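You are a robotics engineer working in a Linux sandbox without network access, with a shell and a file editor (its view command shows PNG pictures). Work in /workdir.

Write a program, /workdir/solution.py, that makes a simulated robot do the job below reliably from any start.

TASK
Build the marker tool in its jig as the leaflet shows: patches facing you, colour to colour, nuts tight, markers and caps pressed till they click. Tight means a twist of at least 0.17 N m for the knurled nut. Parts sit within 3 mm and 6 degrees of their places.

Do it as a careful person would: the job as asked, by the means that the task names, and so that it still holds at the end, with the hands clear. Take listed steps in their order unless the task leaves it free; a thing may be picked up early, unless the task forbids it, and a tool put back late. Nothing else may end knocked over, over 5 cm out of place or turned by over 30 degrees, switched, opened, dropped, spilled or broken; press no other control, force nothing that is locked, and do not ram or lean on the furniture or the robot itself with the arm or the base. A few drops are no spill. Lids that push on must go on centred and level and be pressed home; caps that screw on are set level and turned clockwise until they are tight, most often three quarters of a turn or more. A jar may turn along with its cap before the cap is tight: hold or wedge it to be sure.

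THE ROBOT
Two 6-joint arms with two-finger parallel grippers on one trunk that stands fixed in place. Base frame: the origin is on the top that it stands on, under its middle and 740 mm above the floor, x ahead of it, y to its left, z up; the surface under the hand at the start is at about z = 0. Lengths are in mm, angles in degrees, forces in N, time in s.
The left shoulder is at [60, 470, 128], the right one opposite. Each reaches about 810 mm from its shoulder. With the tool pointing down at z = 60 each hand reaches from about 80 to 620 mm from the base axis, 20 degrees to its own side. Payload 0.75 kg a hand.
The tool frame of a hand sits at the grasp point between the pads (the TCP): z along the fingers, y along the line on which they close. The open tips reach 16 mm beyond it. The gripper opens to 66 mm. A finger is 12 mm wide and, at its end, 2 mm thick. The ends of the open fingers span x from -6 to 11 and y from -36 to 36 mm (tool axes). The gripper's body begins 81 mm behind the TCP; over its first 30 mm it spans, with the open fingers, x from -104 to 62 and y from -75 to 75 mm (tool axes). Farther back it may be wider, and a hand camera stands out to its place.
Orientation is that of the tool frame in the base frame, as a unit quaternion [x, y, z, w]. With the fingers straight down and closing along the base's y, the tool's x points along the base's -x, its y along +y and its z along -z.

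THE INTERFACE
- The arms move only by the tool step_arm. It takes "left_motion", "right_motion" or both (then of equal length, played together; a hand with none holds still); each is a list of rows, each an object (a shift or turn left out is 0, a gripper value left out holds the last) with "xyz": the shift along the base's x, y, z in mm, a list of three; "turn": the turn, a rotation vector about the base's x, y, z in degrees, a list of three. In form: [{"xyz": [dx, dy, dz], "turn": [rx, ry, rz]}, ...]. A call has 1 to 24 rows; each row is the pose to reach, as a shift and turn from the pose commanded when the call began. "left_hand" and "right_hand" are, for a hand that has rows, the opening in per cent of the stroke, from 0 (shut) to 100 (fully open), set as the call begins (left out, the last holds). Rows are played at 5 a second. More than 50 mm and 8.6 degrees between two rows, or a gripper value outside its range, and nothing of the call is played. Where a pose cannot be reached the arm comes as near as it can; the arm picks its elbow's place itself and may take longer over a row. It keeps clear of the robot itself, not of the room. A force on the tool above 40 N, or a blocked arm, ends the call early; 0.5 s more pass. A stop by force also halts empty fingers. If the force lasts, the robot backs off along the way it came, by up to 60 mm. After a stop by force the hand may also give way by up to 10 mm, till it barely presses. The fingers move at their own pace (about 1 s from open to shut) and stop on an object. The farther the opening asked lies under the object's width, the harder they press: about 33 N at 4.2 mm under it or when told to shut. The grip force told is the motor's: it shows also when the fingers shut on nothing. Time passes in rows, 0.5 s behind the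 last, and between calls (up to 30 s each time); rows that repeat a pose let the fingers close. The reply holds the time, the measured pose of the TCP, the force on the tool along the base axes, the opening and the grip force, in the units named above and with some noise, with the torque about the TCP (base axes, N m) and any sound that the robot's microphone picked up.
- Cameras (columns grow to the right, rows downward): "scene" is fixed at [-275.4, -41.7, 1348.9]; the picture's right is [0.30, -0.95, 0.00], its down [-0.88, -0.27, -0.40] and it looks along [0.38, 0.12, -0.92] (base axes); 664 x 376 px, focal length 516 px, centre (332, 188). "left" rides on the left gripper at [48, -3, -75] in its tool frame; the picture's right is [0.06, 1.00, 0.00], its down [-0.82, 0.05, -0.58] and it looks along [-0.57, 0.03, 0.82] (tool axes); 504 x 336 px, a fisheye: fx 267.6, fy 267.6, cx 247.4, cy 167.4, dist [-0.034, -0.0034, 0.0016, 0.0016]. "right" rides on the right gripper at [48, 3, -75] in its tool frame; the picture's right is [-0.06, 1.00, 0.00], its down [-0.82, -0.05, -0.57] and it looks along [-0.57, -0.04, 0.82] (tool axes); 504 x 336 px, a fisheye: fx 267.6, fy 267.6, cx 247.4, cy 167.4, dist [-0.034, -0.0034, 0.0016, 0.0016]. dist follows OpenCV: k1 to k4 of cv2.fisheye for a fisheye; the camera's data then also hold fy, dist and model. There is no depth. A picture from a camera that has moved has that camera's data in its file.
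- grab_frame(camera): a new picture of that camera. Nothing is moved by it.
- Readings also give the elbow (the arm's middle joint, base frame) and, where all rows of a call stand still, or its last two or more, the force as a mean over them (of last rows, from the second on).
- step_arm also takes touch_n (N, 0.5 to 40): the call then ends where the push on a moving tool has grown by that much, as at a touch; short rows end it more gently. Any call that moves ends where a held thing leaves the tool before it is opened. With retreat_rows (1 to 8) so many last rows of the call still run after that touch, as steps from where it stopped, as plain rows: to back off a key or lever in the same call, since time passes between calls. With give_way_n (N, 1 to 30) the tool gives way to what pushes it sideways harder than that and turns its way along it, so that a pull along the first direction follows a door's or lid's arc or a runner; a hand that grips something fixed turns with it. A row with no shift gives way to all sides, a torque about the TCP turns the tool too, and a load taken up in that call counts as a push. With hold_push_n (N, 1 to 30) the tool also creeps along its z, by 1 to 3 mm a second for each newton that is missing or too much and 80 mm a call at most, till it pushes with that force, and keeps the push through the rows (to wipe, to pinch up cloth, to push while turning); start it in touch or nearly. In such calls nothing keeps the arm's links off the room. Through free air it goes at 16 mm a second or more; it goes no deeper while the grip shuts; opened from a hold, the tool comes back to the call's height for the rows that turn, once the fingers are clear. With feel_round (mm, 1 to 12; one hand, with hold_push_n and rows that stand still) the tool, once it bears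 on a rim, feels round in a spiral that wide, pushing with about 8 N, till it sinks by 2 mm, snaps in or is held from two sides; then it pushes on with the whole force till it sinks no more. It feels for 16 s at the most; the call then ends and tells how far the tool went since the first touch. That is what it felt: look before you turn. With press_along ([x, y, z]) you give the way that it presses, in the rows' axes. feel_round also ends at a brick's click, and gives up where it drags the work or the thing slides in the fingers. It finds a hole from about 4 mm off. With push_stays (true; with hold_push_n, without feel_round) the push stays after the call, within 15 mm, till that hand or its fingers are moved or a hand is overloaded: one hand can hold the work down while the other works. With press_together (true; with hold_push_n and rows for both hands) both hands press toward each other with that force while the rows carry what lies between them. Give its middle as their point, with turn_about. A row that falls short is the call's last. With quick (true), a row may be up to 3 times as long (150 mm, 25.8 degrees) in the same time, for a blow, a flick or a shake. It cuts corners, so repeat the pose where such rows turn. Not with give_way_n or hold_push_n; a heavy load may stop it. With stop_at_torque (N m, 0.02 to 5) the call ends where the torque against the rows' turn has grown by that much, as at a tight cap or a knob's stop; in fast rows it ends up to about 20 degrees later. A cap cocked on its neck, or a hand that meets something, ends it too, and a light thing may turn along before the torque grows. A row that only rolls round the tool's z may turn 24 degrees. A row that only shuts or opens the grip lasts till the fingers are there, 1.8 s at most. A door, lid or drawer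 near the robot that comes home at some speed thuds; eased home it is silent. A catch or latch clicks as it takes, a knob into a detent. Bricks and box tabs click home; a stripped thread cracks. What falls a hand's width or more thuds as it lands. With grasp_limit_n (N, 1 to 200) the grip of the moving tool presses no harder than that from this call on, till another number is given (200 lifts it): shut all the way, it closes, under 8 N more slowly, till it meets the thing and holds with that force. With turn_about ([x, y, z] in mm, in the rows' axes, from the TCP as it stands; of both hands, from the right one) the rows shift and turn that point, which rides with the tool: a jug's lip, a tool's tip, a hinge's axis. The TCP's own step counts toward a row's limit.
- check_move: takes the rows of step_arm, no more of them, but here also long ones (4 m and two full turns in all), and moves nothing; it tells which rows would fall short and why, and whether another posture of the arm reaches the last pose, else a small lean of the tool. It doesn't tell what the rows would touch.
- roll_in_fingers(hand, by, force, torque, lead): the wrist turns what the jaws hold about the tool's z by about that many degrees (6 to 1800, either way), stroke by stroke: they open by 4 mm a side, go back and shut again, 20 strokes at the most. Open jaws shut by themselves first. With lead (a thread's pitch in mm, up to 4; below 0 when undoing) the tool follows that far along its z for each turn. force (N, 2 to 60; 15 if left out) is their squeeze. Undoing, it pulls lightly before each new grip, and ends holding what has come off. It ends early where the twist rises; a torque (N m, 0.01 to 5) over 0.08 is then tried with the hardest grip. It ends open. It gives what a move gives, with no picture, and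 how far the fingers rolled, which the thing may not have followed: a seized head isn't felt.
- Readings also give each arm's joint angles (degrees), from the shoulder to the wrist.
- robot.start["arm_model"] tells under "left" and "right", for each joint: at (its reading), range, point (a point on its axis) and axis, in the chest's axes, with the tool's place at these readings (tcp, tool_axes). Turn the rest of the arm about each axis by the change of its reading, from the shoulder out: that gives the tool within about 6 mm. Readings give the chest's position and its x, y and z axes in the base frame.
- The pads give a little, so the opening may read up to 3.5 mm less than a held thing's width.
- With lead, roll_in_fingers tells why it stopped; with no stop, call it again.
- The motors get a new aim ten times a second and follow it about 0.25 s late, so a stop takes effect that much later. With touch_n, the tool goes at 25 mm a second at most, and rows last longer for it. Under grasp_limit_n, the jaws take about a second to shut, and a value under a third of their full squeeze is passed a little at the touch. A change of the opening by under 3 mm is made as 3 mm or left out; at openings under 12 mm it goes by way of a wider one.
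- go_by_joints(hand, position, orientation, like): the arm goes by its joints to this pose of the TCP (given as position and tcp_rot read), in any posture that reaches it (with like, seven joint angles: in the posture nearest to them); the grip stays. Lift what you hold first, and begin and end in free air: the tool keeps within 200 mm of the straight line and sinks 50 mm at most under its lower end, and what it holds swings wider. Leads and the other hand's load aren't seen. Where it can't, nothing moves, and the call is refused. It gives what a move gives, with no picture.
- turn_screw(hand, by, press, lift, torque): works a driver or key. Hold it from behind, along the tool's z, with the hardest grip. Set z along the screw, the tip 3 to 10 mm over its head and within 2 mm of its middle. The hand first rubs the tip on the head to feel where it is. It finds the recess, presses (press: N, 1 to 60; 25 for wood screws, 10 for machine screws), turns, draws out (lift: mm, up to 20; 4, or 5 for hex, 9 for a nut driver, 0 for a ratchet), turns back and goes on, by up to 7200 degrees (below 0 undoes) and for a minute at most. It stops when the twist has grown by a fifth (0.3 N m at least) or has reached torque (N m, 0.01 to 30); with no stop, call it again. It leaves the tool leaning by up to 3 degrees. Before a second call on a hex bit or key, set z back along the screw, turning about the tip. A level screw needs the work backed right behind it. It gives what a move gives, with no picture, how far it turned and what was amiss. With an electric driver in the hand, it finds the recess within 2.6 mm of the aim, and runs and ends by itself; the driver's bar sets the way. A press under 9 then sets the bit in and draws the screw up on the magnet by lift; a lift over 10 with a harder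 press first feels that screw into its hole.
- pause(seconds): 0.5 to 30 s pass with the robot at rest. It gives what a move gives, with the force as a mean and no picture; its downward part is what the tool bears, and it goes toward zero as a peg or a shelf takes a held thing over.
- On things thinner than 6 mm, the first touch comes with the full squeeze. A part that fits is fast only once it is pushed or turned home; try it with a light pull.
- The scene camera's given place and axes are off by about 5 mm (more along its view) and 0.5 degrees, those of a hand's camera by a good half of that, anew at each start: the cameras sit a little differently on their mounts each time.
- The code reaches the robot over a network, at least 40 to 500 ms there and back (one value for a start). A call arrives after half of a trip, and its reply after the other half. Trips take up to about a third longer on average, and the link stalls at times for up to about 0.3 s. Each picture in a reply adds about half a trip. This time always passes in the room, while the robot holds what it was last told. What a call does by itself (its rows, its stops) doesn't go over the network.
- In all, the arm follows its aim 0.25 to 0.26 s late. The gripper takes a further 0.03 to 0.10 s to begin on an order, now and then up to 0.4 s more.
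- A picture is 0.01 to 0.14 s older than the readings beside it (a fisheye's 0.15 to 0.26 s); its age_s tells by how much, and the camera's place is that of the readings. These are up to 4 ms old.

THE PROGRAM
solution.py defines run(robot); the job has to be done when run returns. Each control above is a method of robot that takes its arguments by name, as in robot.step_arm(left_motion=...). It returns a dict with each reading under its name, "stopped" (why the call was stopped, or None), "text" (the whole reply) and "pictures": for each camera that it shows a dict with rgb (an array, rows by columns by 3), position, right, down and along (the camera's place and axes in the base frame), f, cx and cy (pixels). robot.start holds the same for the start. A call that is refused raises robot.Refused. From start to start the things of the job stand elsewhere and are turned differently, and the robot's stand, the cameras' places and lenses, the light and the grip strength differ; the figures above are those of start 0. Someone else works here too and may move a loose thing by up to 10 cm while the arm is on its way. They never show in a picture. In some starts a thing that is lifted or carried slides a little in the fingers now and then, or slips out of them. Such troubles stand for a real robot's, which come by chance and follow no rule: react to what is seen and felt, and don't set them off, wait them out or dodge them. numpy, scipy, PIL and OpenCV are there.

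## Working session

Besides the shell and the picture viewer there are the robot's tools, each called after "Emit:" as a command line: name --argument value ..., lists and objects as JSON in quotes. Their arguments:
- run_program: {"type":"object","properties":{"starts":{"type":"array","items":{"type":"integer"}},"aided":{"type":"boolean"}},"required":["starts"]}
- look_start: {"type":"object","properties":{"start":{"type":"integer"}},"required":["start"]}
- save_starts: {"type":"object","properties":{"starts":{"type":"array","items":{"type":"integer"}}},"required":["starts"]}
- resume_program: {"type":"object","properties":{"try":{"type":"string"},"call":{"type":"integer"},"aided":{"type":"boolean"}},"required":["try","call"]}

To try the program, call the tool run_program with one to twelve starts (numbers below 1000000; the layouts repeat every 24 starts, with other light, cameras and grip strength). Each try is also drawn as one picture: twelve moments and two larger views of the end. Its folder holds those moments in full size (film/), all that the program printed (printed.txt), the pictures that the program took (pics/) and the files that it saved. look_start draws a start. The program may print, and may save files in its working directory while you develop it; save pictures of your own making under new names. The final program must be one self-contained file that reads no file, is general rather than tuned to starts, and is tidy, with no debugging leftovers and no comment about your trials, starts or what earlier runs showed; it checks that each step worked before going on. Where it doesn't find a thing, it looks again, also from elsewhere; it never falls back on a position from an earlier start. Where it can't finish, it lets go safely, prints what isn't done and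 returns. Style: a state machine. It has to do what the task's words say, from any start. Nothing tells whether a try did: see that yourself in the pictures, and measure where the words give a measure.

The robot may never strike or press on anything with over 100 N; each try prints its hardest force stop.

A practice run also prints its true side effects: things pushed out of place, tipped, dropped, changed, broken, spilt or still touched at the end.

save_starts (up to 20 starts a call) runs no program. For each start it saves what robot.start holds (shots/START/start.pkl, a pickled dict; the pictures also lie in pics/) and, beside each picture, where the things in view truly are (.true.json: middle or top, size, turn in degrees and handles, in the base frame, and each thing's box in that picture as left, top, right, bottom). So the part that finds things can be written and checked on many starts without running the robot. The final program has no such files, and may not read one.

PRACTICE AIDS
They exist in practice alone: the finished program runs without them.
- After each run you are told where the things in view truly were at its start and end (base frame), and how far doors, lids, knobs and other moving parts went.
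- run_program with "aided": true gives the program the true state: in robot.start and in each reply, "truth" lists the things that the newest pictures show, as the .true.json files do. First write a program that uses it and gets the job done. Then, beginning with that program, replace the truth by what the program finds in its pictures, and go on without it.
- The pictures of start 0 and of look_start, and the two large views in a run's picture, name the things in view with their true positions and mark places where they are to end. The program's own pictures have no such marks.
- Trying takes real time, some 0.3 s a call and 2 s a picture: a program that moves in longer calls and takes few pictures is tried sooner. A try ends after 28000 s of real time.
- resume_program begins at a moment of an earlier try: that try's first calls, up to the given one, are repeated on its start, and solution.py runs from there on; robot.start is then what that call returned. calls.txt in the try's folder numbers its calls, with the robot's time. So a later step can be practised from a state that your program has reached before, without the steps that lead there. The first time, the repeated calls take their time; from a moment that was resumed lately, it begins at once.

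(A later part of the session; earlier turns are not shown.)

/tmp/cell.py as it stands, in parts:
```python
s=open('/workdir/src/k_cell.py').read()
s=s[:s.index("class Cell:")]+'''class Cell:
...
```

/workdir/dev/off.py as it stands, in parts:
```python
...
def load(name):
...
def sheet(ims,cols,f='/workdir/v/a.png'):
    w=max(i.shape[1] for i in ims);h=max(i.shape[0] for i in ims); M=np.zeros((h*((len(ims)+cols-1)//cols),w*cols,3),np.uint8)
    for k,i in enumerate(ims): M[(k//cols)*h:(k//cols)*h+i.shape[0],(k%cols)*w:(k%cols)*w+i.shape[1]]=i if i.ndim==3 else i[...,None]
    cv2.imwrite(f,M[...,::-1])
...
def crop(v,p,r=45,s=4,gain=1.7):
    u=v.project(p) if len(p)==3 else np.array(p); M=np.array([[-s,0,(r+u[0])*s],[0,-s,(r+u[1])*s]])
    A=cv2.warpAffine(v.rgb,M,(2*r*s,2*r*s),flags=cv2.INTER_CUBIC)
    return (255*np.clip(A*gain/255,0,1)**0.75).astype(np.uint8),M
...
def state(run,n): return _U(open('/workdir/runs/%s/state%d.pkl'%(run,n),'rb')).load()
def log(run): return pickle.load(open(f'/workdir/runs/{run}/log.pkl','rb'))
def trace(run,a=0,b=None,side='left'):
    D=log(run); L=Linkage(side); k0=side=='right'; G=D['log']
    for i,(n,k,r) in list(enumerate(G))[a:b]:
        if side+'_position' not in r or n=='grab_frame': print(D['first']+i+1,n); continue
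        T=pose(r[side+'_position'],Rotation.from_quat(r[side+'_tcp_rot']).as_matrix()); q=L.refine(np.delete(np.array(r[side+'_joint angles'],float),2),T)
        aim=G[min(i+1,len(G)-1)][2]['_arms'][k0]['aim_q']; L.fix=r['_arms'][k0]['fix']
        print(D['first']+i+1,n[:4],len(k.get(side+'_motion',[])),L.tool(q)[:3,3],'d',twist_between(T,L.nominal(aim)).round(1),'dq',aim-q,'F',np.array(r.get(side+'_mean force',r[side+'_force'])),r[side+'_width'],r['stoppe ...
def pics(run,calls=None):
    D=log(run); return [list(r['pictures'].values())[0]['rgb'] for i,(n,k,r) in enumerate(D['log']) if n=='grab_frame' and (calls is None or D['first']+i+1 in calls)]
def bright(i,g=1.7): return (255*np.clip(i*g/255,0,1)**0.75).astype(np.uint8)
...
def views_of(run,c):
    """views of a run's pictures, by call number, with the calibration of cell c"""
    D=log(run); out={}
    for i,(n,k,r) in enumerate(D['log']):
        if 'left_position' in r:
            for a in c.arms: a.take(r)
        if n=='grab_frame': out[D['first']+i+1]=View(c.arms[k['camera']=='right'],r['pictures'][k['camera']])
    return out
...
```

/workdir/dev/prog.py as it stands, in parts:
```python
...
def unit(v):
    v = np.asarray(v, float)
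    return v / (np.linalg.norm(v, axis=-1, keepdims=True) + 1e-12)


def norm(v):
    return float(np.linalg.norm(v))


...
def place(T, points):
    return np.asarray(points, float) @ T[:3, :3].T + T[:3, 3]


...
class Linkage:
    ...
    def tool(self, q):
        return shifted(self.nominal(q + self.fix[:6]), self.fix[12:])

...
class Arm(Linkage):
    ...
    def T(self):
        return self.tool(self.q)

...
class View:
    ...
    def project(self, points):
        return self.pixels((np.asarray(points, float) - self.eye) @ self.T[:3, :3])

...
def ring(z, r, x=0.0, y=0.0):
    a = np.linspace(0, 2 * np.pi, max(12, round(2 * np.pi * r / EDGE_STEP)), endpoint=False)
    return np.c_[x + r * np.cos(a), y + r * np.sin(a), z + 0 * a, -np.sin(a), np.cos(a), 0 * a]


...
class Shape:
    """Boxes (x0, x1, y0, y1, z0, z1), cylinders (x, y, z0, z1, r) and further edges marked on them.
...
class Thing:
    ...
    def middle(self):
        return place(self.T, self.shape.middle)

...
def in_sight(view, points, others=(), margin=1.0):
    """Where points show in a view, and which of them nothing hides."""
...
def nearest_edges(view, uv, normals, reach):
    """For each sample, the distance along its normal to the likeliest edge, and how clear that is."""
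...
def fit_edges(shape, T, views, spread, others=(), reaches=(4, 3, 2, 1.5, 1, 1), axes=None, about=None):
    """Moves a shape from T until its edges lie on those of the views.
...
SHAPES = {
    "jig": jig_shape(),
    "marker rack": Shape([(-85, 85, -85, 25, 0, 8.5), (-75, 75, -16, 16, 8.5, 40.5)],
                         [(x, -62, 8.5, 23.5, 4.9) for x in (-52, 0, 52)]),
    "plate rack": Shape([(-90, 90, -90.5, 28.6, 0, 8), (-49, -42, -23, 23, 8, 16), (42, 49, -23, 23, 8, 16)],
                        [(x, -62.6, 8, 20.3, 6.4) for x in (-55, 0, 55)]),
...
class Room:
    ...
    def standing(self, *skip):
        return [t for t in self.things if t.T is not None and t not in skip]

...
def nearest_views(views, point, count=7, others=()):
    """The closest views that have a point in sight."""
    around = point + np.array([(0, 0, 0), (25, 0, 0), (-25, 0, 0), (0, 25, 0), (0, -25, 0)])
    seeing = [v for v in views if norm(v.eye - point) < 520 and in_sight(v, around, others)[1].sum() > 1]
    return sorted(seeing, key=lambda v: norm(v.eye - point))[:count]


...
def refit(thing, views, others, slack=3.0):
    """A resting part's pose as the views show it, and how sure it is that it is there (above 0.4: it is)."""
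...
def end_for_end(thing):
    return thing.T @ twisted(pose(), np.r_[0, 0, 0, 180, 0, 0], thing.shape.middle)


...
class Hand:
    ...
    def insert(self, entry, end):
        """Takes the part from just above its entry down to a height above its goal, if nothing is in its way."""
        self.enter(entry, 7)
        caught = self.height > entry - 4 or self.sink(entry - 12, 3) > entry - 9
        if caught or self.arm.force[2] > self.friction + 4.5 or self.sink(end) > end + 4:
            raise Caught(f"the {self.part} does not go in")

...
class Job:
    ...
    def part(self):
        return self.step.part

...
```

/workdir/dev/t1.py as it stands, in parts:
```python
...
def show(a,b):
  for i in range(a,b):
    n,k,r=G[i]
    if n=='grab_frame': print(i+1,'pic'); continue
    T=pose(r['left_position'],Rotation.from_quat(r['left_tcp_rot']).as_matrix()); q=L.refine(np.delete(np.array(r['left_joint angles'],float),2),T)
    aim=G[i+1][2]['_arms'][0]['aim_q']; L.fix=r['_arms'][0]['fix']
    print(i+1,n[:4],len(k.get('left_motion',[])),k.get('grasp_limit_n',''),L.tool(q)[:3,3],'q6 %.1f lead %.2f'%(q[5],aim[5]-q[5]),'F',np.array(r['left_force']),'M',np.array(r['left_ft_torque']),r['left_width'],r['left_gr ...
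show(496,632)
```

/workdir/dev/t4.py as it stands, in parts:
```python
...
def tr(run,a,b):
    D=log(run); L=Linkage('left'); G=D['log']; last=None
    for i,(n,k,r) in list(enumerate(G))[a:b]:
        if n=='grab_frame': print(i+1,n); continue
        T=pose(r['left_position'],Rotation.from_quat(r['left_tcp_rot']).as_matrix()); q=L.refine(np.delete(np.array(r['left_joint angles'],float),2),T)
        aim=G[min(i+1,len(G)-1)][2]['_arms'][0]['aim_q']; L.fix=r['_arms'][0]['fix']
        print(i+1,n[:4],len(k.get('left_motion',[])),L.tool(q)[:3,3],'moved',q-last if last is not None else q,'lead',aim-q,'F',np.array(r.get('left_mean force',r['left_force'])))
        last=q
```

View /workdir/runs/062_start212/film.png

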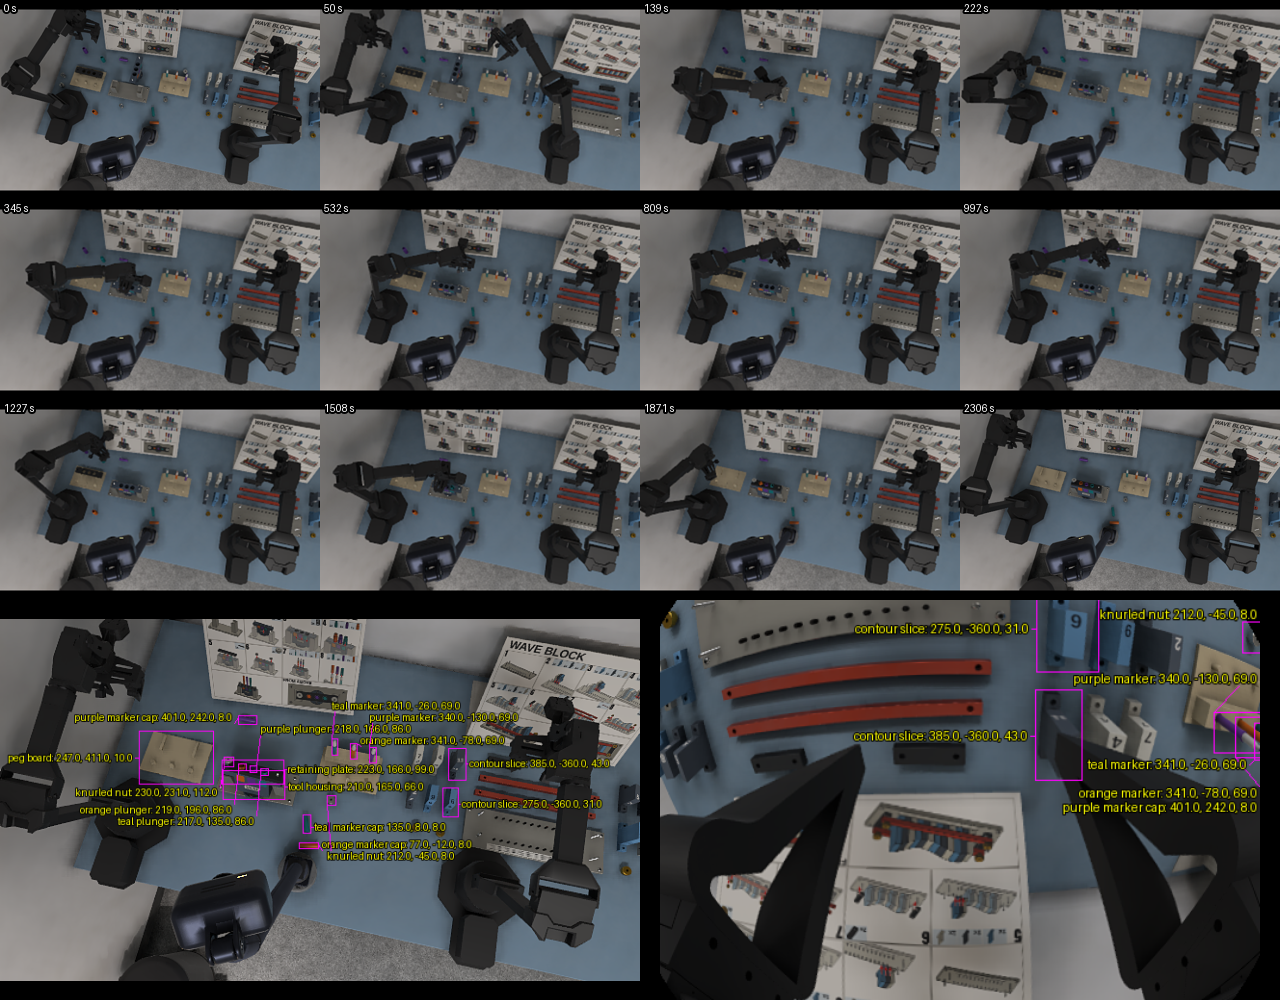

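```bash
cd /workdir; cat src/b_arm.py | sed -n 1,200p; python3 - <<'E'
import sys; sys.path.insert(0,'/workdir/dev')
from off import *
trace('062_start212',1245,1290)
E
```

```text
# -------------------------------------------------------------------- motion

# How far each joint trails its aim: an offset, its sag for 100 mm of its load's lever, its friction, and
# the friction's growth with that lever. The values are refined as the arm moves.
LAG = np.array([[0, 0, 0.17, 0], [0.1, -0.36, 0.22, 0.21], [0.1, -0.18, 0.2, 0.09],
                [0, 0, 0.12, 0], [-0.05, -0.15, 0.22, 0], [0, 0, 0.2, 0]])
LAG_SPREAD = np.array([[0.1, 0, 0.08, 0], [0.15, 0.15, 0.1, 0.08], [0.15, 0.07, 0.1, 0.04],
                       [0.1, 0.2, 0.07, 0], [0.1, 0.2, 0.08, 0.1], [0.1, 0, 0.08, 0]])
GIVE = np.array([0.3, 0.3, 0.13, 0.3, 0.15, 3.5])  # degrees for each N m
BEARING = 13.0  # N upward, more than the joints' friction feigns
SCATTER = 0.08  # degrees by which a joint that is driven is apt to miss


def least_step(J, miss):
    """The joint step that best takes away a miss. It drives few joints, since each that is driven scatters."""
    options = []
    for driven in itertools.product((0, 1), repeat=6):
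        A = J * driven
        step = np.linalg.solve(A.T @ A + 1e-4 * np.eye(6), A.T @ miss)
        options.append((norm(miss - A @ step) ** 2 + norm(SCATTER * A) ** 2, step))
    return min(options, key=lambda option: option[0])[1]


class Arm(Linkage):
    """Moves one arm in true coordinates, making up for its joints' friction."""

    def __init__(self, cell, side):
        super().__init__(side)
        self.cell, self.side = cell, side
        self.lag_model, self.lag_doubt = LAG.copy(), np.array([np.diag(spread ** 2) for spread in LAG_SPREAD])
        self.way = np.zeros(6)
        self.reading_bias, self.cast = [], np.zeros(2, np.float32)
        self.q = self.width = self.force = self.torque = self.read = None
        self.take(cell.robot.start)
        self.aim = self.aim_q = self.astray = None
        self.forget_aim()
        self.opening, self.load, self.hold = 100.0, None, None

    def take(self, reply):
        get = lambda name: reply[f"{self.side}_{name}"]
        self.read = pose(get("position"), Rotation.from_quat(get("tcp_rot")).as_matrix())
        self.q = self.refine(np.delete(np.array(get("joint angles"), float), 2), self.read)
        self.width = get("width")
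        self.force = np.array(reply.get(f"{self.side}_mean force", get("force")))
        self.torque = np.array(get("ft_torque"))

    @property
    def T(self):
        return self.tool(self.q)

    def forget_aim(self):
        """After a stop or a push the robot aims somewhere near the pose that it measures."""
        self.aim, self.aim_q, self.astray = self.read, self.q.copy(), True

    def renew_aim(self):
        """Gives the robot a known aim again, where the arm stands in free air."""
        q = self.q + self.lag(self.q, 0)
        T = self.nominal(q)
        try:
            reply = self.cell.call("go_by_joints", hand=self.side, position=T[:3, 3].tolist(),
                                   orientation=Rotation.from_matrix(T[:3, :3]).as_quat().tolist(),
                                   like=np.insert(q, 2, 0).tolist())
        except self.cell.robot.Refused:
            return
        if reply["stopped"]:
            self.forget_aim()
        else:
            self.aim, self.aim_q, self.astray = T, q, False

    def rows(self, poses):
        twists = [twist_between(self.aim, T) for T in poses]
        return [{"xyz": t[:3].tolist(), "turn": t[3:].tolist()} for t in twists]

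    def play(self, aims, width=None, **options):
        """Commands joint aims as they are, row by row. Returns the last reply."""
        if width is not None:
            self.opening = float(np.clip(width / 0.66, 0, 100))
            options[f"{self.side}_hand"] = self.opening
        reply = None
        for first in range(0, len(aims), 24):
            part = aims[first:first + 24]
            poses = [self.nominal(q) for q in part]
            reply = self.cell.call("step_arm", **{f"{self.side}_motion": self.rows(poses)}, **options)
            if reply["stopped"] or "out of reach" in reply["text"]:
                self.forget_aim()
                reply["stopped"] = reply["stopped"] or "out of reach"
                break
            self.aim, self.aim_q = poses[-1], part[-1]
        return reply

    def subdivide(self, aims, speed):
        """Joint aims with rows put in so that no step is longer than speed allows."""
        out, last = [], self.aim_q
        for q in aims:
            fine = [self.nominal(last + (q - last) * t) for t in np.linspace(0, 1, 5)]
            steps = [twist_between(a, b) for a, b in zip(fine, fine[1:])]
            need = 4 * max(max(norm(s[:3]) / speed, norm(s[3:]) / 7.6) for s in steps)
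            count = max(1, math.ceil(max(need, np.abs(q - last).max() / 12)))
            out += [last + (q - last) * (i + 1) / count for i in range(count)]
            last = q
        return out

    def lag_terms(self, q, way):
        T, points, axes = self.chain(q)
        masses = ((points[2], 0.2 * (np.arange(6) < 2)), (points[3], 0.2), (points[3] + 100 * T[:3, 2], 0.6))
        lever = sum(share * (np.cross(EZ, at - points) * axes).sum(1) for at, share in masses) / 100
        return np.c_[np.ones(6), lever, way * np.ones(6), way * np.abs(lever)]

    def lag(self, q, way):
        """How far the aims lie from joints that turn up (1) or down (-1), or rest free of friction (0)."""
        return (self.lag_terms(q, way) * self.lag_model).sum(1)

    def lead(self, path):
        """The aims that bring the joints along a path in spite of their friction."""
        aims, last = [], self.q
        for q in path:
            moving = np.abs(q - last) > 0.04
            self.way = np.where(moving, np.sign(q - last), self.way)
            last = np.where(moving, q, last)
            aims.append(last + self.lag(q, self.way * moving))
        return aims

    def follow(self, path, speed=42.0, rest=1, free=True):
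        """Goes through joint readings. In free air it learns how far the joints trail."""
        before = self.q if len(path) < 2 else path[-2]
        aims = self.subdivide(self.lead(path), speed)
        reply = self.play(aims + aims[-1:] * rest)
        if not free:
            return
        if reply["stopped"]:
            raise Trouble(f"the {self.side} arm was stopped: {reply['stopped']}")
        if rest and norm(self.miss(self.tool(path[-1]))) > 30:
            self.forget_aim()
            raise Trouble(f"the {self.side} arm did not get where it was sent")
        if self.astray:
            self.renew_aim()
        elif rest:
            self.learn(np.abs(path[-1] - before) > 0.08)

    def learn(self, driven):
        """Takes note of how far the joints that were driven now trail."""
        terms, surprise = self.lag_terms(self.q, self.way), self.aim_q - self.q - self.lag(self.q, self.way)
        for j in np.flatnonzero(driven):
            doubt = self.lag_doubt[j]
            doubt[0, 0] += 0.04 ** 2 + 0.1 * min(max(abs(surprise[j]) - 0.3, 0), 0.5) ** 2
            gain = doubt @ terms[j] / (terms[j] @ doubt @ terms[j] + 0.15 ** 2)
            self.lag_model[j] += gain * np.clip(surprise[j], -0.8, 0.8)
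            doubt -= np.outer(gain, terms[j] @ doubt)

    def line(self, T, start=None, step=20.0):
        """Joint readings along the straight line to T, or None where there are none."""
        q = self.q if start is None else start
        first = self.tool(q)
        twist = twist_between(first, T)
        count = max(1, math.ceil(max(norm(twist[:3]) / step, norm(twist[3:]) / 6)))
        path = []
        for i in range(count):
            new = self.solve(twisted(first, twist * (i + 1) / count), q)
            if new is None or np.abs(new - q).max() > 45:
                return None
            path.append(new)
            q = new
        return path

    def move(self, T, speed=30.0, **options):
        path = self.line(T, step=0.8 * speed)
        if path is None:
            raise Trouble(f"the {self.side} arm has no straight way")
        self.follow(path, speed + 14, **options)

    def miss(self, T, point=(0, 0, 0)):
        """How far a point of the tool is from where it would be with the tool at T."""
        return place(T, point) - place(self.T, point)

    def settle(self, T, point=(0, 0, 0), side=0.5, height=1.0, tries=6, yaw=1.5):
        """Corrects the pose until the tool's point is within the given bounds, or rises off what it bears on."""
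        bounds = np.array([side, side, height, 1.2, 1.2, yaw])
        for _ in range(tries):
            if self.force[2] > BEARING:
                T = shifted(T, (height + 0.3 - self.miss(T, point)[2]) * EZ)
            miss = np.r_[self.miss(T, point), twist_between(self.T, T)[3:]] / bounds
            if max(norm(miss[:2]), *np.abs(miss[2:])) < 1:
                return
            self.follow([self.q + least_step(self.jacobian(self.q, place(self.read, point)) / bounds[:, None], miss)])

    def swing(self, point, rise):
        """The joint step that raises a point of the tool by the shoulder alone."""
        return rise / self.jacobian(self.q, place(self.read, point))[2, 1] * (np.arange(6) == 1)

    def bend(self, force, point):
        """How far the joints' aims have to lie beyond a touch for the tool to press with a force at a point."""
        return GIVE * (np.degrees(self.jacobian(self.q, point)[:3]).T @ force) / 1000

    def grip(self, width, rows=1, **options):
        """Works the fingers with the joints aimed at the middle of their friction, where they don't creep."""
        self.play([self.q + self.lag(self.q, 0)] * rows, width, **options)
1246 step 3 [218.95 232.88 126.47] d [ 0.1 -0.7  3.8 -0.8 -0.1 -0. ] dq [-0.17 -0.64 -0.14  0.33 -0.01 -0.32] F [ 0.37  0.7  -1.41] 33.6 
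1247 grab_frame
1248 step 17 [218.65 233.27 126.07] d [ 0.4 -1.1  4.2 -0.8 -0.2  0.1] dq [-0.15 -0.6  -0.24  0.29  0.01 -0.16] F [ 3.  -3.4 -0.1] 33.6 
1249 step 3 [218.43 233.49 126.06] d [ 1.  -0.6  4.  -0.6 -0.4 -0.3] dq [-0.13 -0.58 -0.21  0.    0.01 -0.41] F [ 2.44 -4.    0.13] 22.2 
1250 step 18 [217.42 233.18 126.07] d [ 2.  -0.3  4.  -0.6 -0.5 -0.3] dq [-0.29 -0.56 -0.22 -0.07 -0.06 -0.59] F [ 0.9 -2.1  1.8] 21.7 
1251 step 3 [217.7  233.51 126.03] d [ 0.5 -0.7  4.  -0.9 -0.3  0.1] dq [-0.13 -0.72 -0.08  0.15 -0.15 -0.1 ] F [ 2.69 -3.33  0.22] 33.6 
1252 grab_frame
1253 step 17 [217.92 233.61 125.64] d [ 0.3 -0.8  4.4 -0.6 -0.3 -0.1] dq [-0.02 -0.61 -0.27  0.07  0.16 -0.19] F [ 1.1 -0.4 -1.5] 33.6 
1254 step 2 [220.35 233.93 125.41] d [ 1.1 -0.9 -0.7  0.1  0.1 -0.1] dq [-0.16  0.38 -0.24  0.11 -0.03 -0.31] F [-1.6  1.2  0.9] 33.6 
1255 step 3 [218.86 233.31 125.06] d [ 2.3  0.3  4.1 -0.4 -0.7  0. ] dq [-0.14 -0.6  -0.16 -0.46  0.02  0.03] F [-1.61 -3.11  0.39] 22.0 
1256 step 18 [228.41 241.36 125.73] d [-0. -0. -0.  0. -0.  0.] dq [0. 0. 0. 0. 0. 0.] F [-0.2  2.8  0. ] 8.2 stopped in row 13 (left hand): the held thing left the tool; the commanded pose is now the measured one
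1257 step 3 [228.62 241.35 125.83] d [ 0.6 -0.2  3.6 -0.5 -0.4  0.3] dq [ 0.02 -0.52 -0.17 -0.15  0.13  0.39] F [-0.71  0.37 -3.43] 34.0 
1258 grab_frame
1259 step 9 [222.79 240.81 128.43] d [ 6.3  0.3  1.  -1.3 -1.   0.9] dq [-1.   -0.41  0.3  -0.31 -1.45  0.24] F [-8.8  5.   0.3] 34.4 
1260 step 2 [220.57 236.1  125.35] d [-0.9 -3.6 -0.7 -1.2 -0.  -0.2] dq [ 0.1  -0.16  0.28  0.54 -1.25 -0.15] F [-1.9  8.4 -0.7] 33.8 
1261 go_b 0 [220.58 236.   125.36] d [ 0.8 -0.1  3.7 -0.3 -0.4 -0.1] dq [ 0.01 -0.5  -0.22 -0.2   0.21 -0.08] F [-0.9 -0.8  1.1] 34.0 
1262 step 2 [220.73 234.3  125.09] d [-0.5 -1.8  3.8 -1.  -0.1  0.1] dq [-0.01 -0.61 -0.17  0.4  -0.16 -0.02] F [ 2.2 -2.4  3.4] 34.0 
1263 step 2 [220.24 233.97 125.03] d [-0.7 -0.9  3.5 -0.6 -0.1 -0.2] dq [ 0.03 -0.58 -0.14  0.27  0.08 -0.29] F [ 0.1  2.9 -0.7] 33.8 
1264 step 3 [218.83 233.46 125.14] d [ 1.7  0.   3.6 -0.5 -0.4 -0.2] dq [-0.26 -0.54 -0.16 -0.08 -0.02 -0.41] F [-1.06  0.66  0.04] 21.5 
1265 step 3 [218.74 233.37 125.24] d [ 1.8  0.1  3.5 -0.3 -0.4 -1.1] dq [-0.29 -0.5  -0.18 -0.07  0.01 -1.37] F [-1.2  1.4 -0.8] 21.3 
1266 step 3 [218.84 233.36 125.35] d [ 1.7  0.1  3.4 -0.3 -0.4 -1.3] dq [-0.23 -0.53 -0.12 -0.14 -0.05 -1.52] F [ 0.5 -0.5  2.4] 21.5 
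1267 step 3 [216.88 234.34 125.25] d [ 3.6 -0.9  3.5 -0.9 -0.7 -0.2] dq [-0.48 -0.49 -0.16 -0.17 -0.53 -0.55] F [-5.8  5.5  4.1] 17.7 
1268 step 3 [216.68 234.79 125.19] d [ 3.8 -1.4  3.6 -0.8 -0.9 -0.4] dq [-0.27 -0.44 -0.2  -0.48 -0.58 -0.44] F [-5.6 -1.7  9.8] 17.3 
1269 step 3 [216.56 235.21 125.27] d [ 3.9 -1.8  3.5 -0.9 -0.8 -1. ] dq [-0.35 -0.43 -0.21 -0.32 -0.71 -1.14] F [-4.   0.1  6.8] 17.1 
1270 step 3 [216.06 235.67 127.77] d [-0. -0.  0.  0. -0.  0.] dq [0. 0. 0. 0. 0. 0.] F [-0.2 -1.1  4.2] 0.0 stopped in row 3 (left hand): the held thing left the tool; the commanded pose is now the measured one
1271 step 3 [215.16 235.28 127.67] d [ 0.9  0.4  0.1 -0.  -0.  -0.2] dq [-0.19 -0.02  0.01 -0.01 -0.06 -0.39] F [-1.8  2.9 -0.5] 0.0 
1272 step 3 [215.17 235.16 127.7 ] d [ 0.9  0.5  0.1  0.  -0.2  0. ] dq [-0.08 -0.03  0.03 -0.21 -0.05  0.  ] F [-1.9 -0.3  1. ] 0.0 
1273 step 3 [215.16 235.27 127.59] d [ 0.9  0.4  0.2  0.1 -0.1 -0.4] dq [-0.14 -0.01 -0.02 -0.1  -0.01 -0.48] F [-1.4 -2.2  2.2] 0.0 
1274 step 3 [215.16 235.27 127.59] d [ 0.9  0.4  0.2  0.  -0.1 -0.3] dq [-0.13 -0.03 -0.   -0.1  -0.03 -0.38] F [-1.5  0.6  0.6] 0.0 
1275 step 3 [215.06 235.27 127.49] d [ 1.   0.4  0.3  0.  -0.1 -0.3] dq [-0.16 -0.04 -0.01 -0.09 -0.04 -0.39] F [ 1.3 -4.7  4.3] 0.0 
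1276 step 3 [214.47 235.43 127.33] d [ 1.6  0.2  0.5  0.1 -0.4 -0.4] dq [-0.03  0.01 -0.07 -0.43 -0.04 -0.23] F [-0.1 -1.1  1.1] 0.0 
1277 step 3 [214.46 235.53 127.23] d [ 1.6  0.1  0.6  0.1 -0.4 -0.2] dq [-0.03  0.02 -0.1  -0.41 -0.03 -0.04] F [-0.3 -1.2 -0.2] 0.0 
1278 step 3 [214.47 235.62 127.24] d [ 1.6 -0.   0.6  0.2 -0.4 -0.1] dq [ 0.02  0.07 -0.14 -0.48  0.03  0.13] F [-0.7 -3.1 -0.5] 0.0 
1279 step 3 [214.66 235.73 127.32] d [ 1.4 -0.1  0.5  0.  -0.3 -0. ] dq [-0.03  0.02 -0.08 -0.34 -0.08  0.07] F [-2.2 -1.2  0.2] 0.0 
1280 step 3 [214.87 235.83 127.33] d [ 1.2 -0.2  0.5  0.1 -0.4 -0.1] dq [ 0.05  0.05 -0.11 -0.39 -0.02  0.1 ] F [-2.6  1.8 -0.6] 0.0 
1281 step 3 [214.86 235.83 127.42] d [ 1.2 -0.2  0.4  0.1 -0.3 -0.3] dq [ 0.02  0.03 -0.08 -0.34 -0.08 -0.18] F [-2.2  1.9 -2.1] 0.0 
1282 step 3 [214.96 235.73 127.52] d [ 1.1 -0.1  0.3  0.  -0.3 -0.2] dq [ 0.03  0.01 -0.04 -0.34 -0.1   0.01] F [-2.3  1.3 -2.2] 0.0 
1283 step 3 [214.96 236.57 127.76] d [ 0.3 -1.4  3.4 -0.6 -0.6 -0.4] dq [ 0.27 -0.52 -0.12 -0.31 -0.15  0.01] F [ 0.24 -2.36 -2.14] 34.0 
1284 grab_frame
1285 step 9 [209.82 227.65 133.17] d [ 5.5  7.6 -2.   0.2 -0.4  1.4] dq [-1.4  -0.49  0.93 -0.48 -0.37  0.24] F [ -0.9 -11.3   3.2] 33.4 
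1286 step 2 [215.16 226.08 131.67] d [ 4.3  9.4 -9.8  1.   0.6  0.8] dq [-1.72  0.34  1.61  0.07 -0.93 -0.81] F [ -3.3 -11.3  12.2] 33.4 
1287 go_b 0 [214.11 224.35 131.34] d [ 1.4  1.3  4.1 -0.3 -0.6  0.5] dq [-0.06 -0.64 -0.15 -0.46  0.35  0.55] F [-0.1 -3.7 -1.1] 33.8 
1288 step 2 [216.55 223.35 129.01] d [ 2.9 11.9 -3.4  1.3  0.2  1.3] dq [-1.34 -0.53  1.18 -0.43  0.64 -0.01] F [  0.2 -19.   13.4] 33.8 
1289 step 2 [215.77 230.31 132.09] d [ 4.2  9.3  3.2  0.9 -0.4  1.5] dq [-1.12 -0.86  0.22 -0.76  1.28  0.47] F [ -2.5 -10.8   4.1] 33.6 
1290 step 3 [216.91 233.64 131.2 ] d [ 0.6  2.7  1.5  0.1 -0.3  0.1] dq [-0.15 -0.53  0.24 -0.33  0.22  0.02] F [-1.24 -1.78  4.19] 3.6 
```

```bash
cd /workdir; python3 - <<'E'
import sys; sys.path.insert(0,'/workdir/dev')
from off import *
P=pics('062_start212',[1247,1252,1258,1284,1293,1295,1297])
print(len(P))
sheet([bright(p) for p in P[:6]],3)
D=log('062_start212')
for n in (1250,1256,1267,1268,1270): print(n,D['log'][n-1][2]['text'][:300].replace('\n',' '),'\n', D['log'][n-1][2]['left_joint angles'],D['log'][n-1][2]['left_ft_torque'])
E
```

```text
5
1250 time_s: 1775.1 left_position: [221.3, 231.2, 127.3] left_tcp_rot: [0.929, -0.363, 0.066, -0.019] left_force: [0.9, -2.1, 1.8] left_ft_torque: [0.12, 0.21, 0.06] left_width: 21.7 left_grip_force: 12.5 left_joint angles: [60.5, -12.7, 0.0, 123.9, -7.2, 64.5, -159.4] left_elbow: [55.8, 477.1, 434.1] ri 
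 [60.5, -12.7, 0.0, 123.9, -7.2, 64.5, -159.4] [0.12, 0.21, 0.06]
1256 time_s: 1787.2 left_position: [232.4, 239.2, 127.3] left_tcp_rot: [0.936, 0.342, 0.082, 0.023] left_force: [-0.2, 2.8, 0.0] left_ft_torque: [-0.2, 0.02, 0.02] left_width: 8.2 left_grip_force: 14.3 left_joint angles: [59.3, -12.7, 0.0, 124.1, -9.8, 64.5, -76.7] left_elbow: [55.8, 477.1, 434.1] right_ 
 [59.3, -12.7, 0.0, 124.1, -9.8, 64.5, -76.7] [-0.2, 0.02, 0.02]
1267 time_s: 1799.4 left_position: [221.0, 232.1, 126.8] left_tcp_rot: [0.114, 0.99, 0.024, 0.075] left_force: [-5.8, 5.5, 4.1] left_ft_torque: [-0.21, -0.08, 0.01] left_width: 17.7 left_grip_force: 24.0 left_joint angles: [61.9, -11.7, 0.0, 123.1, -9.4, 66.2, 52.3] left_elbow: [58.8, 472.0, 434.0] right 
 [61.9, -11.7, 0.0, 123.1, -9.4, 66.2, 52.3] [-0.21, -0.08, 0.01]
1268 time_s: 1800.6 left_position: [220.8, 232.6, 126.7] left_tcp_rot: [0.138, 0.987, 0.025, 0.072] left_force: [-5.6, -1.7, 9.8] left_ft_torque: [0.25, 0.04, 0.12] left_width: 17.3 left_grip_force: 24.1 left_joint angles: [61.7, -11.8, 0.0, 123.2, -9.1, 66.3, 49.2] left_elbow: [59.0, 473.2, 434.0] right 
 [61.7, -11.8, 0.0, 123.2, -9.1, 66.3, 49.2] [0.25, 0.04, 0.12]
1270 time_s: 1803.5 left_position: [220.2, 233.5, 129.3] left_tcp_rot: [0.191, 0.978, 0.027, 0.073] left_force: [-0.2, -1.1, 4.2] left_ft_torque: [-0.07, 0.03, -0.03] left_width: 0.0 left_grip_force: 19.2 left_joint angles: [61.8, -12.4, 0.0, 123.3, -9.3, 66.5, 43.2] left_elbow: [56.9, 475.1, 434.0] righ 
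 [61.8, -12.4, 0.0, 123.3, -9.3, 66.5, 43.2] [-0.07, 0.03, -0.03]
```

View /workdir/v/a.png

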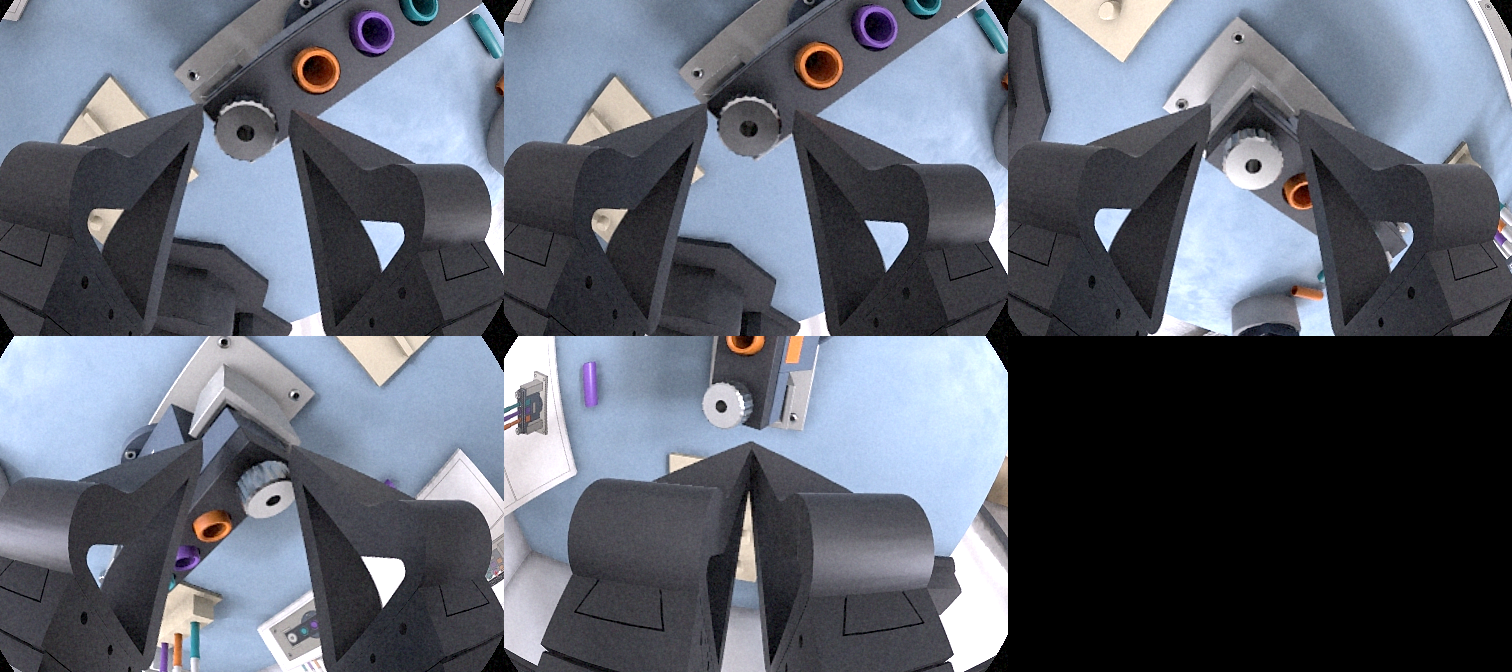

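```bash
cd /workdir; python3 - <<'E'
import sys; sys.path.insert(0,'/workdir/dev')
from off import *
run='062_start192'
job=state(run,555); c=job.cell; V=views_of(run,c); nut=job.part
print(nut.T, [n for n in V if 488<n<580])
ims=[]
for n in [n for n in V if 488<n<=494 or 555<n<575][:8]:
    v=V[n]; p=nut.middle if 555<n<561 else place(v.tool,(2,0,12))
    ims.append(crop(v,p,55,3)[0])
near=nearest_views([V[n] for n in V if 508<n<556],nut.middle,4)
ims+= [crop(v,nut.middle,33,5)[0] for v in near]
sheet(ims,4)
E
grep -n -A12 "^\[508" runs/062_start192/printed.txt | head -5; sed -n 1,12p runs/062_start192/calls.txt; awk 'NR>=508 && NR<=556' runs/062_start192/calls.txt | grep -c grab
```

```text
[[  1.     0.    -0.   323.78]
 [ -0.     1.    -0.   300.68]
 [  0.     0.     1.    -0.65]
 [  0.     0.     0.     1.  ]] [492, 494, 498, 503, 506, 508, 511, 513, 515, 517, 519, 521, 523, 525, 527, 530, 533, 535, 537, 539, 541, 543, 545, 547, 551, 553, 555, 559, 561, 566, 569, 571]
246:[508 t=938] nut
247-  found nut [323.78 300.68   7.35]
248-[555 t=1061] nut
249-nut left  cost 4.7 lean 0 43.2 43.2
250-  pick nut [ 1.33  1.09 -0.01 -0.05  0.09 -0.  ] 0.74
1 1.4 s step_arm
2 2.5 s go_by_joints
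3 4.7 s step_arm
4 5.8 s go_by_joints
5 6.3 s grab_frame
6 8.6 s step_arm
7 8.9 s grab_frame
8 11.1 s step_arm
9 11.5 s grab_frame
10 14.3 s step_arm
11 14.7 s grab_frame
12 18.6 s step_arm
22
```

View /workdir/v/a.png

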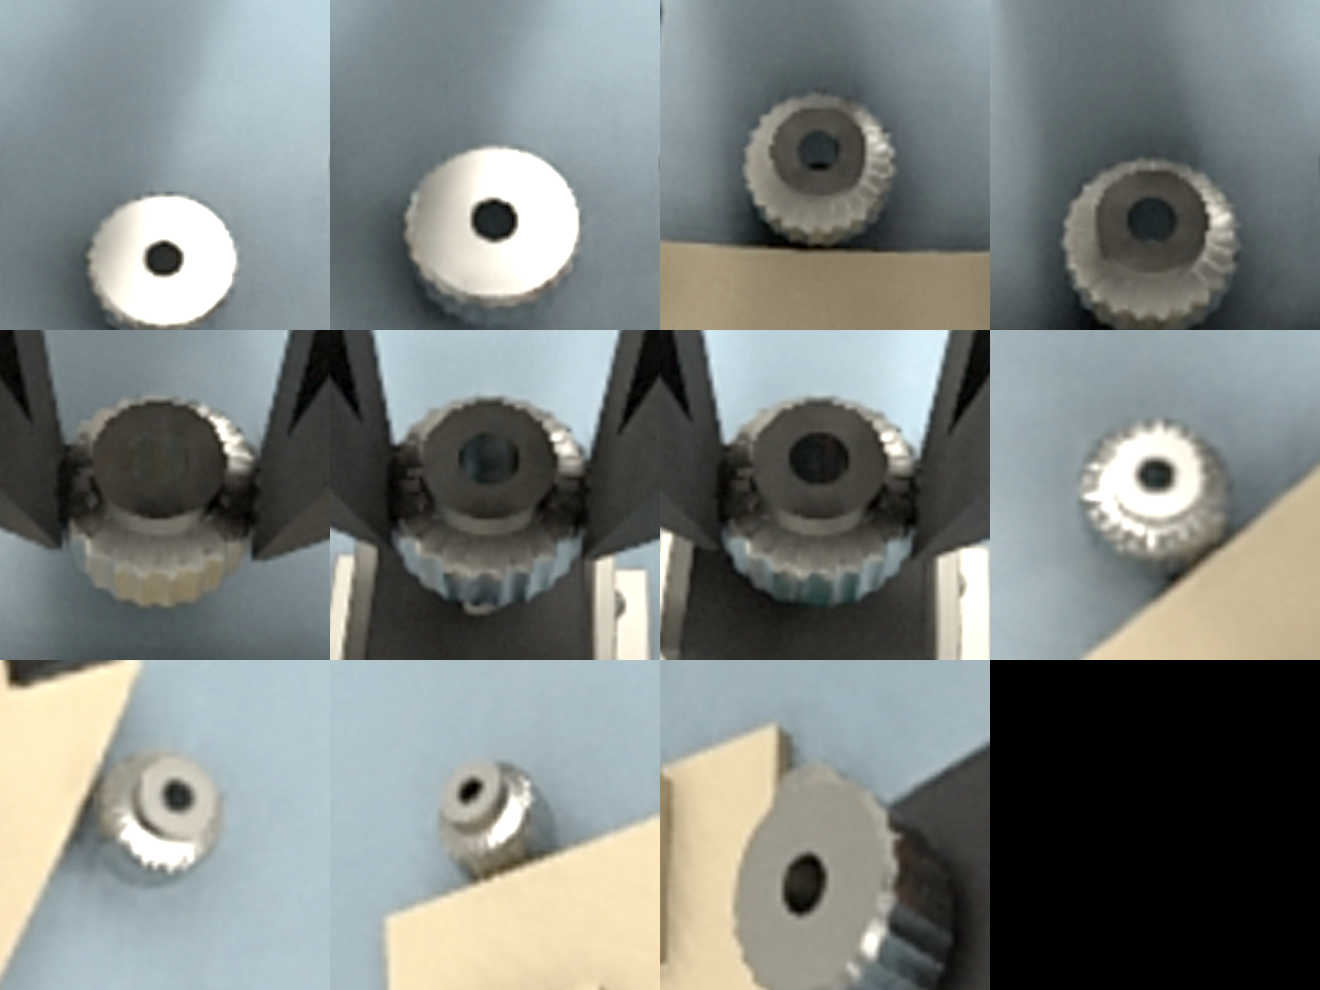

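```bash
cd /workdir; cat > /tmp/n1.py <<'E'
import sys; sys.path.insert(0,'/workdir/dev')
from off import *
import re,os
out=[]
for run in sorted(os.listdir('/workdir/runs')):
    if run<'054' or not os.path.exists(f'/workdir/runs/{run}/log.pkl'): continue
    txt=open(f'/workdir/runs/{run}/printed.txt').read().split('\n'); V=None
    for i,l in enumerate(txt):
        m=re.match(r'\[(\d+) t',l)
        if m and i+2<len(txt) and txt[i+1].startswith('nut ') and txt[i+2].startswith('  pick nut'):
            n=int(m.group(1)); job=state(run,n)
            if V is None: V=views_of(run,job.cell)
            vs=[V[k] for k in sorted(V) if k>n][:2]
            nuts=[s.part for s in job.steps if s.part.kind=='nut' and not s.done and s.part.T is not None]
            nut=min(nuts,key=lambda p:norm(p.middle-vs[1].tool[:3,3]))
            for v in vs: v.cache.clear()
            out.append((run,n,nut,vs,job.room.standing(nut)))
for r in out:
    for v in r[3]: v.arm.cell=None
pickle.dump(out,open('/workdir/dev/nutpicks.pkl','wb')); print(len(out))
E
python3 /tmp/n1.py; cat > /tmp/n2.py <<'E'
import sys; sys.path.insert(0,'/workdir/dev')
from off import *
for run,n,nut,vs,others in pickle.load(open('/workdir/dev/nutpicks.pkl','rb')):
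    nut.shape=SHAPES['nut']; nut.T,s0=refit(nut,vs,others)
    f=lambda T:fit_edges(nut.shape,T,vs,(2,2,0.25,0.5,0.5,0.5),others)[1]
    a,b=f(nut.T),f(end_for_end(nut))
    print(run,n,nut.middle.round(),'%.2f up %.2f down %.2f  %+.2f'%(s0,a,b,b-a))
E
python3 /tmp/n2.py
```

```text
Traceback (most recent call last):
  File "/tmp/n1.py", line 11, in <module>
    n=int(m.group(1)); job=state(run,n)
                           ~~~~~^^^^^^^
  File "/workdir/dev/off.py", line 63, in state
    def state(run,n): return _U(open('/workdir/runs/%s/state%d.pkl'%(run,n),'rb')).load()
                             ~~~~~~~~~~~~~~~~~~~~~~~~~~~~~~~~~~~~~~~~~~~~~~~~~~~~~~~~~~^^
  File "/workdir/dev/off.py", line 62, in persistent_load
    return None if k=='robot' else {} if k=='cache' else SHAPES[k[6:]] if k.startswith('shape:') else getattr(prog,k[6:])
                                                                                                      ~~~~~~~^^^^^^^^^^^^
AttributeError: module 'prog' has no attribute 'Job2'. Did you mean: 'Job'?
Traceback (most recent call last):
  File "/tmp/n2.py", line 3, in <module>
    for run,n,nut,vs,others in pickle.load(open('/workdir/dev/nutpicks.pkl','rb')):
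                                           ~~~~^^^^^^^^^^^^^^^^^^^^^^^^^^^^^^^^^^
FileNotFoundError: [Errno 2] No such file or directory: '/workdir/dev/nutpicks.pkl'
```

```bash
cd /workdir; sed -i "s/^import re,os/import re,os; prog.Job2=prog.Job/" /tmp/n1.py; python3 /tmp/n1.py && python3 /tmp/n2.py
```

```text
43
054_start125 282 [117.  -5.   9.] 0.69 up 0.54 down 0.32  -0.21
054_start125 369 [ 430. -109.    7.] 0.71 up 0.55 down 0.46  -0.09
054_start125 387 [140. -41.   9.] 0.82 up 0.63 down 0.36  -0.27
054_start137 343 [257.  75.   9.] 0.78 up 0.60 down 0.34  -0.26
054_start137 427 [210. -63.   9.] 0.73 up 0.57 down 0.34  -0.23
055_start116 286 [211. -44.   9.] 0.87 up 0.69 down 0.39  -0.30
055_start116 374 [ 402. -119.    8.] 0.82 up 0.64 down 0.54  -0.10
055_start116 392 [201. -23.   8.] 0.79 up 0.63 down 0.33  -0.30
058_start140 481 [ 402. -119.    8.] 0.79 up 0.61 down 0.53  -0.08
058_start140 500 [139. -59.   7.] 0.00 up 0.03 down 0.03  +0.00
058_start140 516 [ 171. -103.    8.] 0.68 up 0.53 down 0.26  -0.27
058_start140 535 [140. -60.   8.] 0.83 up 0.64 down 0.33  -0.31
058_start143 282 [  60. -174.    8.] 0.83 up 0.64 down 0.37  -0.28
058_start143 300 [122. -59.   9.] 0.79 up 0.61 down 0.43  -0.18
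059_start164 341 [213. -44.   9.] 0.82 up 0.63 down 0.36  -0.28
059_start164 431 [ 403. -120.    8.] 0.75 up 0.58 down 0.53  -0.05
059_start164 450 [202. -23.   7.] 0.69 up 0.54 down 0.29  -0.25
059_start167 279 [  59. -174.   10.] 0.84 up 0.65 down 0.36  -0.29
059_start167 299 [120. -60.   9.] 0.82 up 0.64 down 0.39  -0.25
059_start167 398 [ 76. 198.   8.] 0.81 up 0.62 down 0.34  -0.28
060_start148 578 [109.  18.  10.] 0.79 up 0.61 down 0.34  -0.27
060_start148 663 [293. 258.   8.] 0.73 up 0.59 down 0.31  -0.27
061_start206 288 [336.  56.   9.] 0.00 up 0.05 down 0.04  -0.01
061_start206 302 [401.  52.  11.] 0.75 up 0.58 down 0.27  -0.31
061_start206 377 [ 579. -102.   10.] 0.79 up 0.61 down 0.34  -0.28
061_start206 396 [139.   1.  10.] 0.86 up 0.67 down 0.34  -0.32
061_start208 374 [345.  80.   8.] 0.82 up 0.63 down 0.42  -0.22
061_start208 465 [245.  80.   8.] 0.87 up 0.69 down 0.39  -0.30
062_start192 346 [ 361. -192.    8.] 0.80 up 0.62 down 0.28  -0.34
062_start192 368 [222. -22.   8.] 0.83 up 0.64 down 0.39  -0.25
062_start192 468 [ 233. -162.    8.] 0.61 up 0.47 down 0.22  -0.25
062_start192 488 [221. -22.   8.] 0.82 up 0.64 down 0.42  -0.22
062_start192 555 [325. 302.   7.] 0.73 up 0.56 down 0.52  -0.04
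062_start192 678 [219.  96. 106.] 0.71 up 0.56 down 0.49  -0.07
062_start192 785 [219.  97. 106.] 0.66 up 0.51 down 0.53  +0.02
062_start192 891 [219.  96. 106.] 0.63 up 0.50 down 0.46  -0.04
062_start196 644 [294. 257.   8.] 0.78 up 0.62 down 0.35  -0.27
062_start196 740 [109.  17.  10.] 0.81 up 0.63 down 0.36  -0.27
062_start212 1166 [ 402. -119.    8.] 0.85 up 0.65 down 0.44  -0.21
062_start212 1185 [138. -64.   8.] 0.83 up 0.65 down 0.33  -0.32
062_start215 264 [  59. -174.    8.] 0.84 up 0.65 down 0.38  -0.27
062_start215 283 [122. -61.   8.] 0.68 up 0.53 down 0.29  -0.24
062_start215 372 [ 77. 198.   8.] 0.76 up 0.59 down 0.36  -0.23
```

```bash
cd /workdir; cat > /tmp/n3.py <<'E'
import sys; sys.path.insert(0,'/workdir/dev')
from off import *
NECK=Shape(rounds=[(0,0,15.9,16,7)],smooth=True,marks=[ring(16,7)])
def neck(T,views,others):
    out=[]
    for v in views:
        P=ring(16,7); pts=place(T,P[:,:3]); uv,seen=in_sight(v,pts,others)
        n=unit((v.project(pts+0.1*P[:,3:]@T[:3,:3].T)-uv)[:,::-1]*(1,-1))
        off,clear=nearest_edges(v,uv[seen],n[seen],2.0) if seen.sum()>4 else (0,np.zeros(1))
        out.append(round(float(np.mean(clear)),2))
    return out
for run,n,nut,vs,others in pickle.load(open('/workdir/dev/nutpicks.pkl','rb')):
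    nut.shape=SHAPES['nut']; nut.T,s0=refit(nut,vs,others)
    print(run,n,'%.2f'%s0,neck(nut.T,vs,others),round(fit_edges(NECK,nut.T,vs,(1,1,0.5,.1,.1,.1),others,(3,2,1.5,1))[1],2))
run='062_start192'
job=state(run,555); c=job.cell; V=views_of(run,c); nut=job.part; near=nearest_views([V[n] for n in V if 508<n<556],nut.middle,4,job.room.standing(nut))
print(neck(nut.T,near,job.room.standing(nut)),fit_edges(NECK,nut.T,near,(1,1,0.5,.1,.1,.1),job.room.standing(nut),(3,2,1.5,1))[1])
E
python3 /tmp/n3.py
```

```text
054_start125 282 0.69 [0.14, 0.22] 0.05
054_start125 369 0.71 [0.12, 0.17] 0.05
054_start125 387 0.82 [0.3, 0.27] 0.08
054_start137 343 0.78 [0.14, 0.18] 0.07
054_start137 427 0.73 [0.1, 0.2] 0.03
055_start116 286 0.87 [0.16, 0.27] 0.13
055_start116 374 0.82 [0.27, 0.37] 0.14
055_start116 392 0.79 [0.26, 0.13] 0.06
058_start140 481 0.79 [0.23, 0.26] 0.08
058_start140 500 0.00 [0.1, 0.13] 0.05
058_start140 516 0.68 [0.11, 0.24] 0.06
058_start140 535 0.83 [0.14, 0.17] 0.08
058_start143 282 0.83 [0.27, 0.14] 0.09
058_start143 300 0.79 [0.26, 0.27] 0.15
059_start164 341 0.82 [0.29, 0.21] 0.15
059_start164 431 0.75 [0.18, 0.3] 0.11
059_start164 450 0.69 [0.11, 0.12] 0.04
059_start167 279 0.84 [0.23, 0.19] 0.1
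059_start167 299 0.82 [0.25, 0.29] 0.15
059_start167 398 0.81 [0.49, 0.15] 0.16
060_start148 578 0.79 [0.11, 0.1] 0.05
060_start148 663 0.73 [0.08, 0.11] 0.04
061_start206 288 0.00 [0.12, 0.09] 0.04
061_start206 302 0.75 [0.09, 0.15] 0.04
061_start206 377 0.79 [0.03, 0.08] 0.03
061_start206 396 0.86 [0.34, 0.2] 0.15
061_start208 374 0.82 [0.2, 0.29] 0.1
061_start208 465 0.87 [0.31, 0.34] 0.14
062_start192 346 0.80 [0.15, 0.17] 0.08
062_start192 368 0.83 [0.27, 0.37] 0.17
062_start192 468 0.61 [0.17, 0.15] 0.05
062_start192 488 0.82 [0.27, 0.38] 0.22
062_start192 555 0.73 [0.97, 0.83] 0.36
062_start192 678 0.71 [0.81, 0.94] 0.31
062_start192 785 0.66 [0.93, 0.79] 0.34
062_start192 891 0.63 [0.93, 0.82] 0.23
062_start196 644 0.78 [0.08, 0.09] 0.04
062_start196 740 0.81 [0.11, 0.14] 0.06
062_start212 1166 0.85 [0.08, 0.09] 0.03
062_start212 1185 0.83 [0.11, 0.11] 0.04
062_start215 264 0.84 [0.26, 0.23] 0.13
062_start215 283 0.68 [0.18, 0.24] 0.1
062_start215 372 0.76 [0.44, 0.31] 0.18
[0.79, 0.9, 0.91, 0.77] 0.5302785022374596
```

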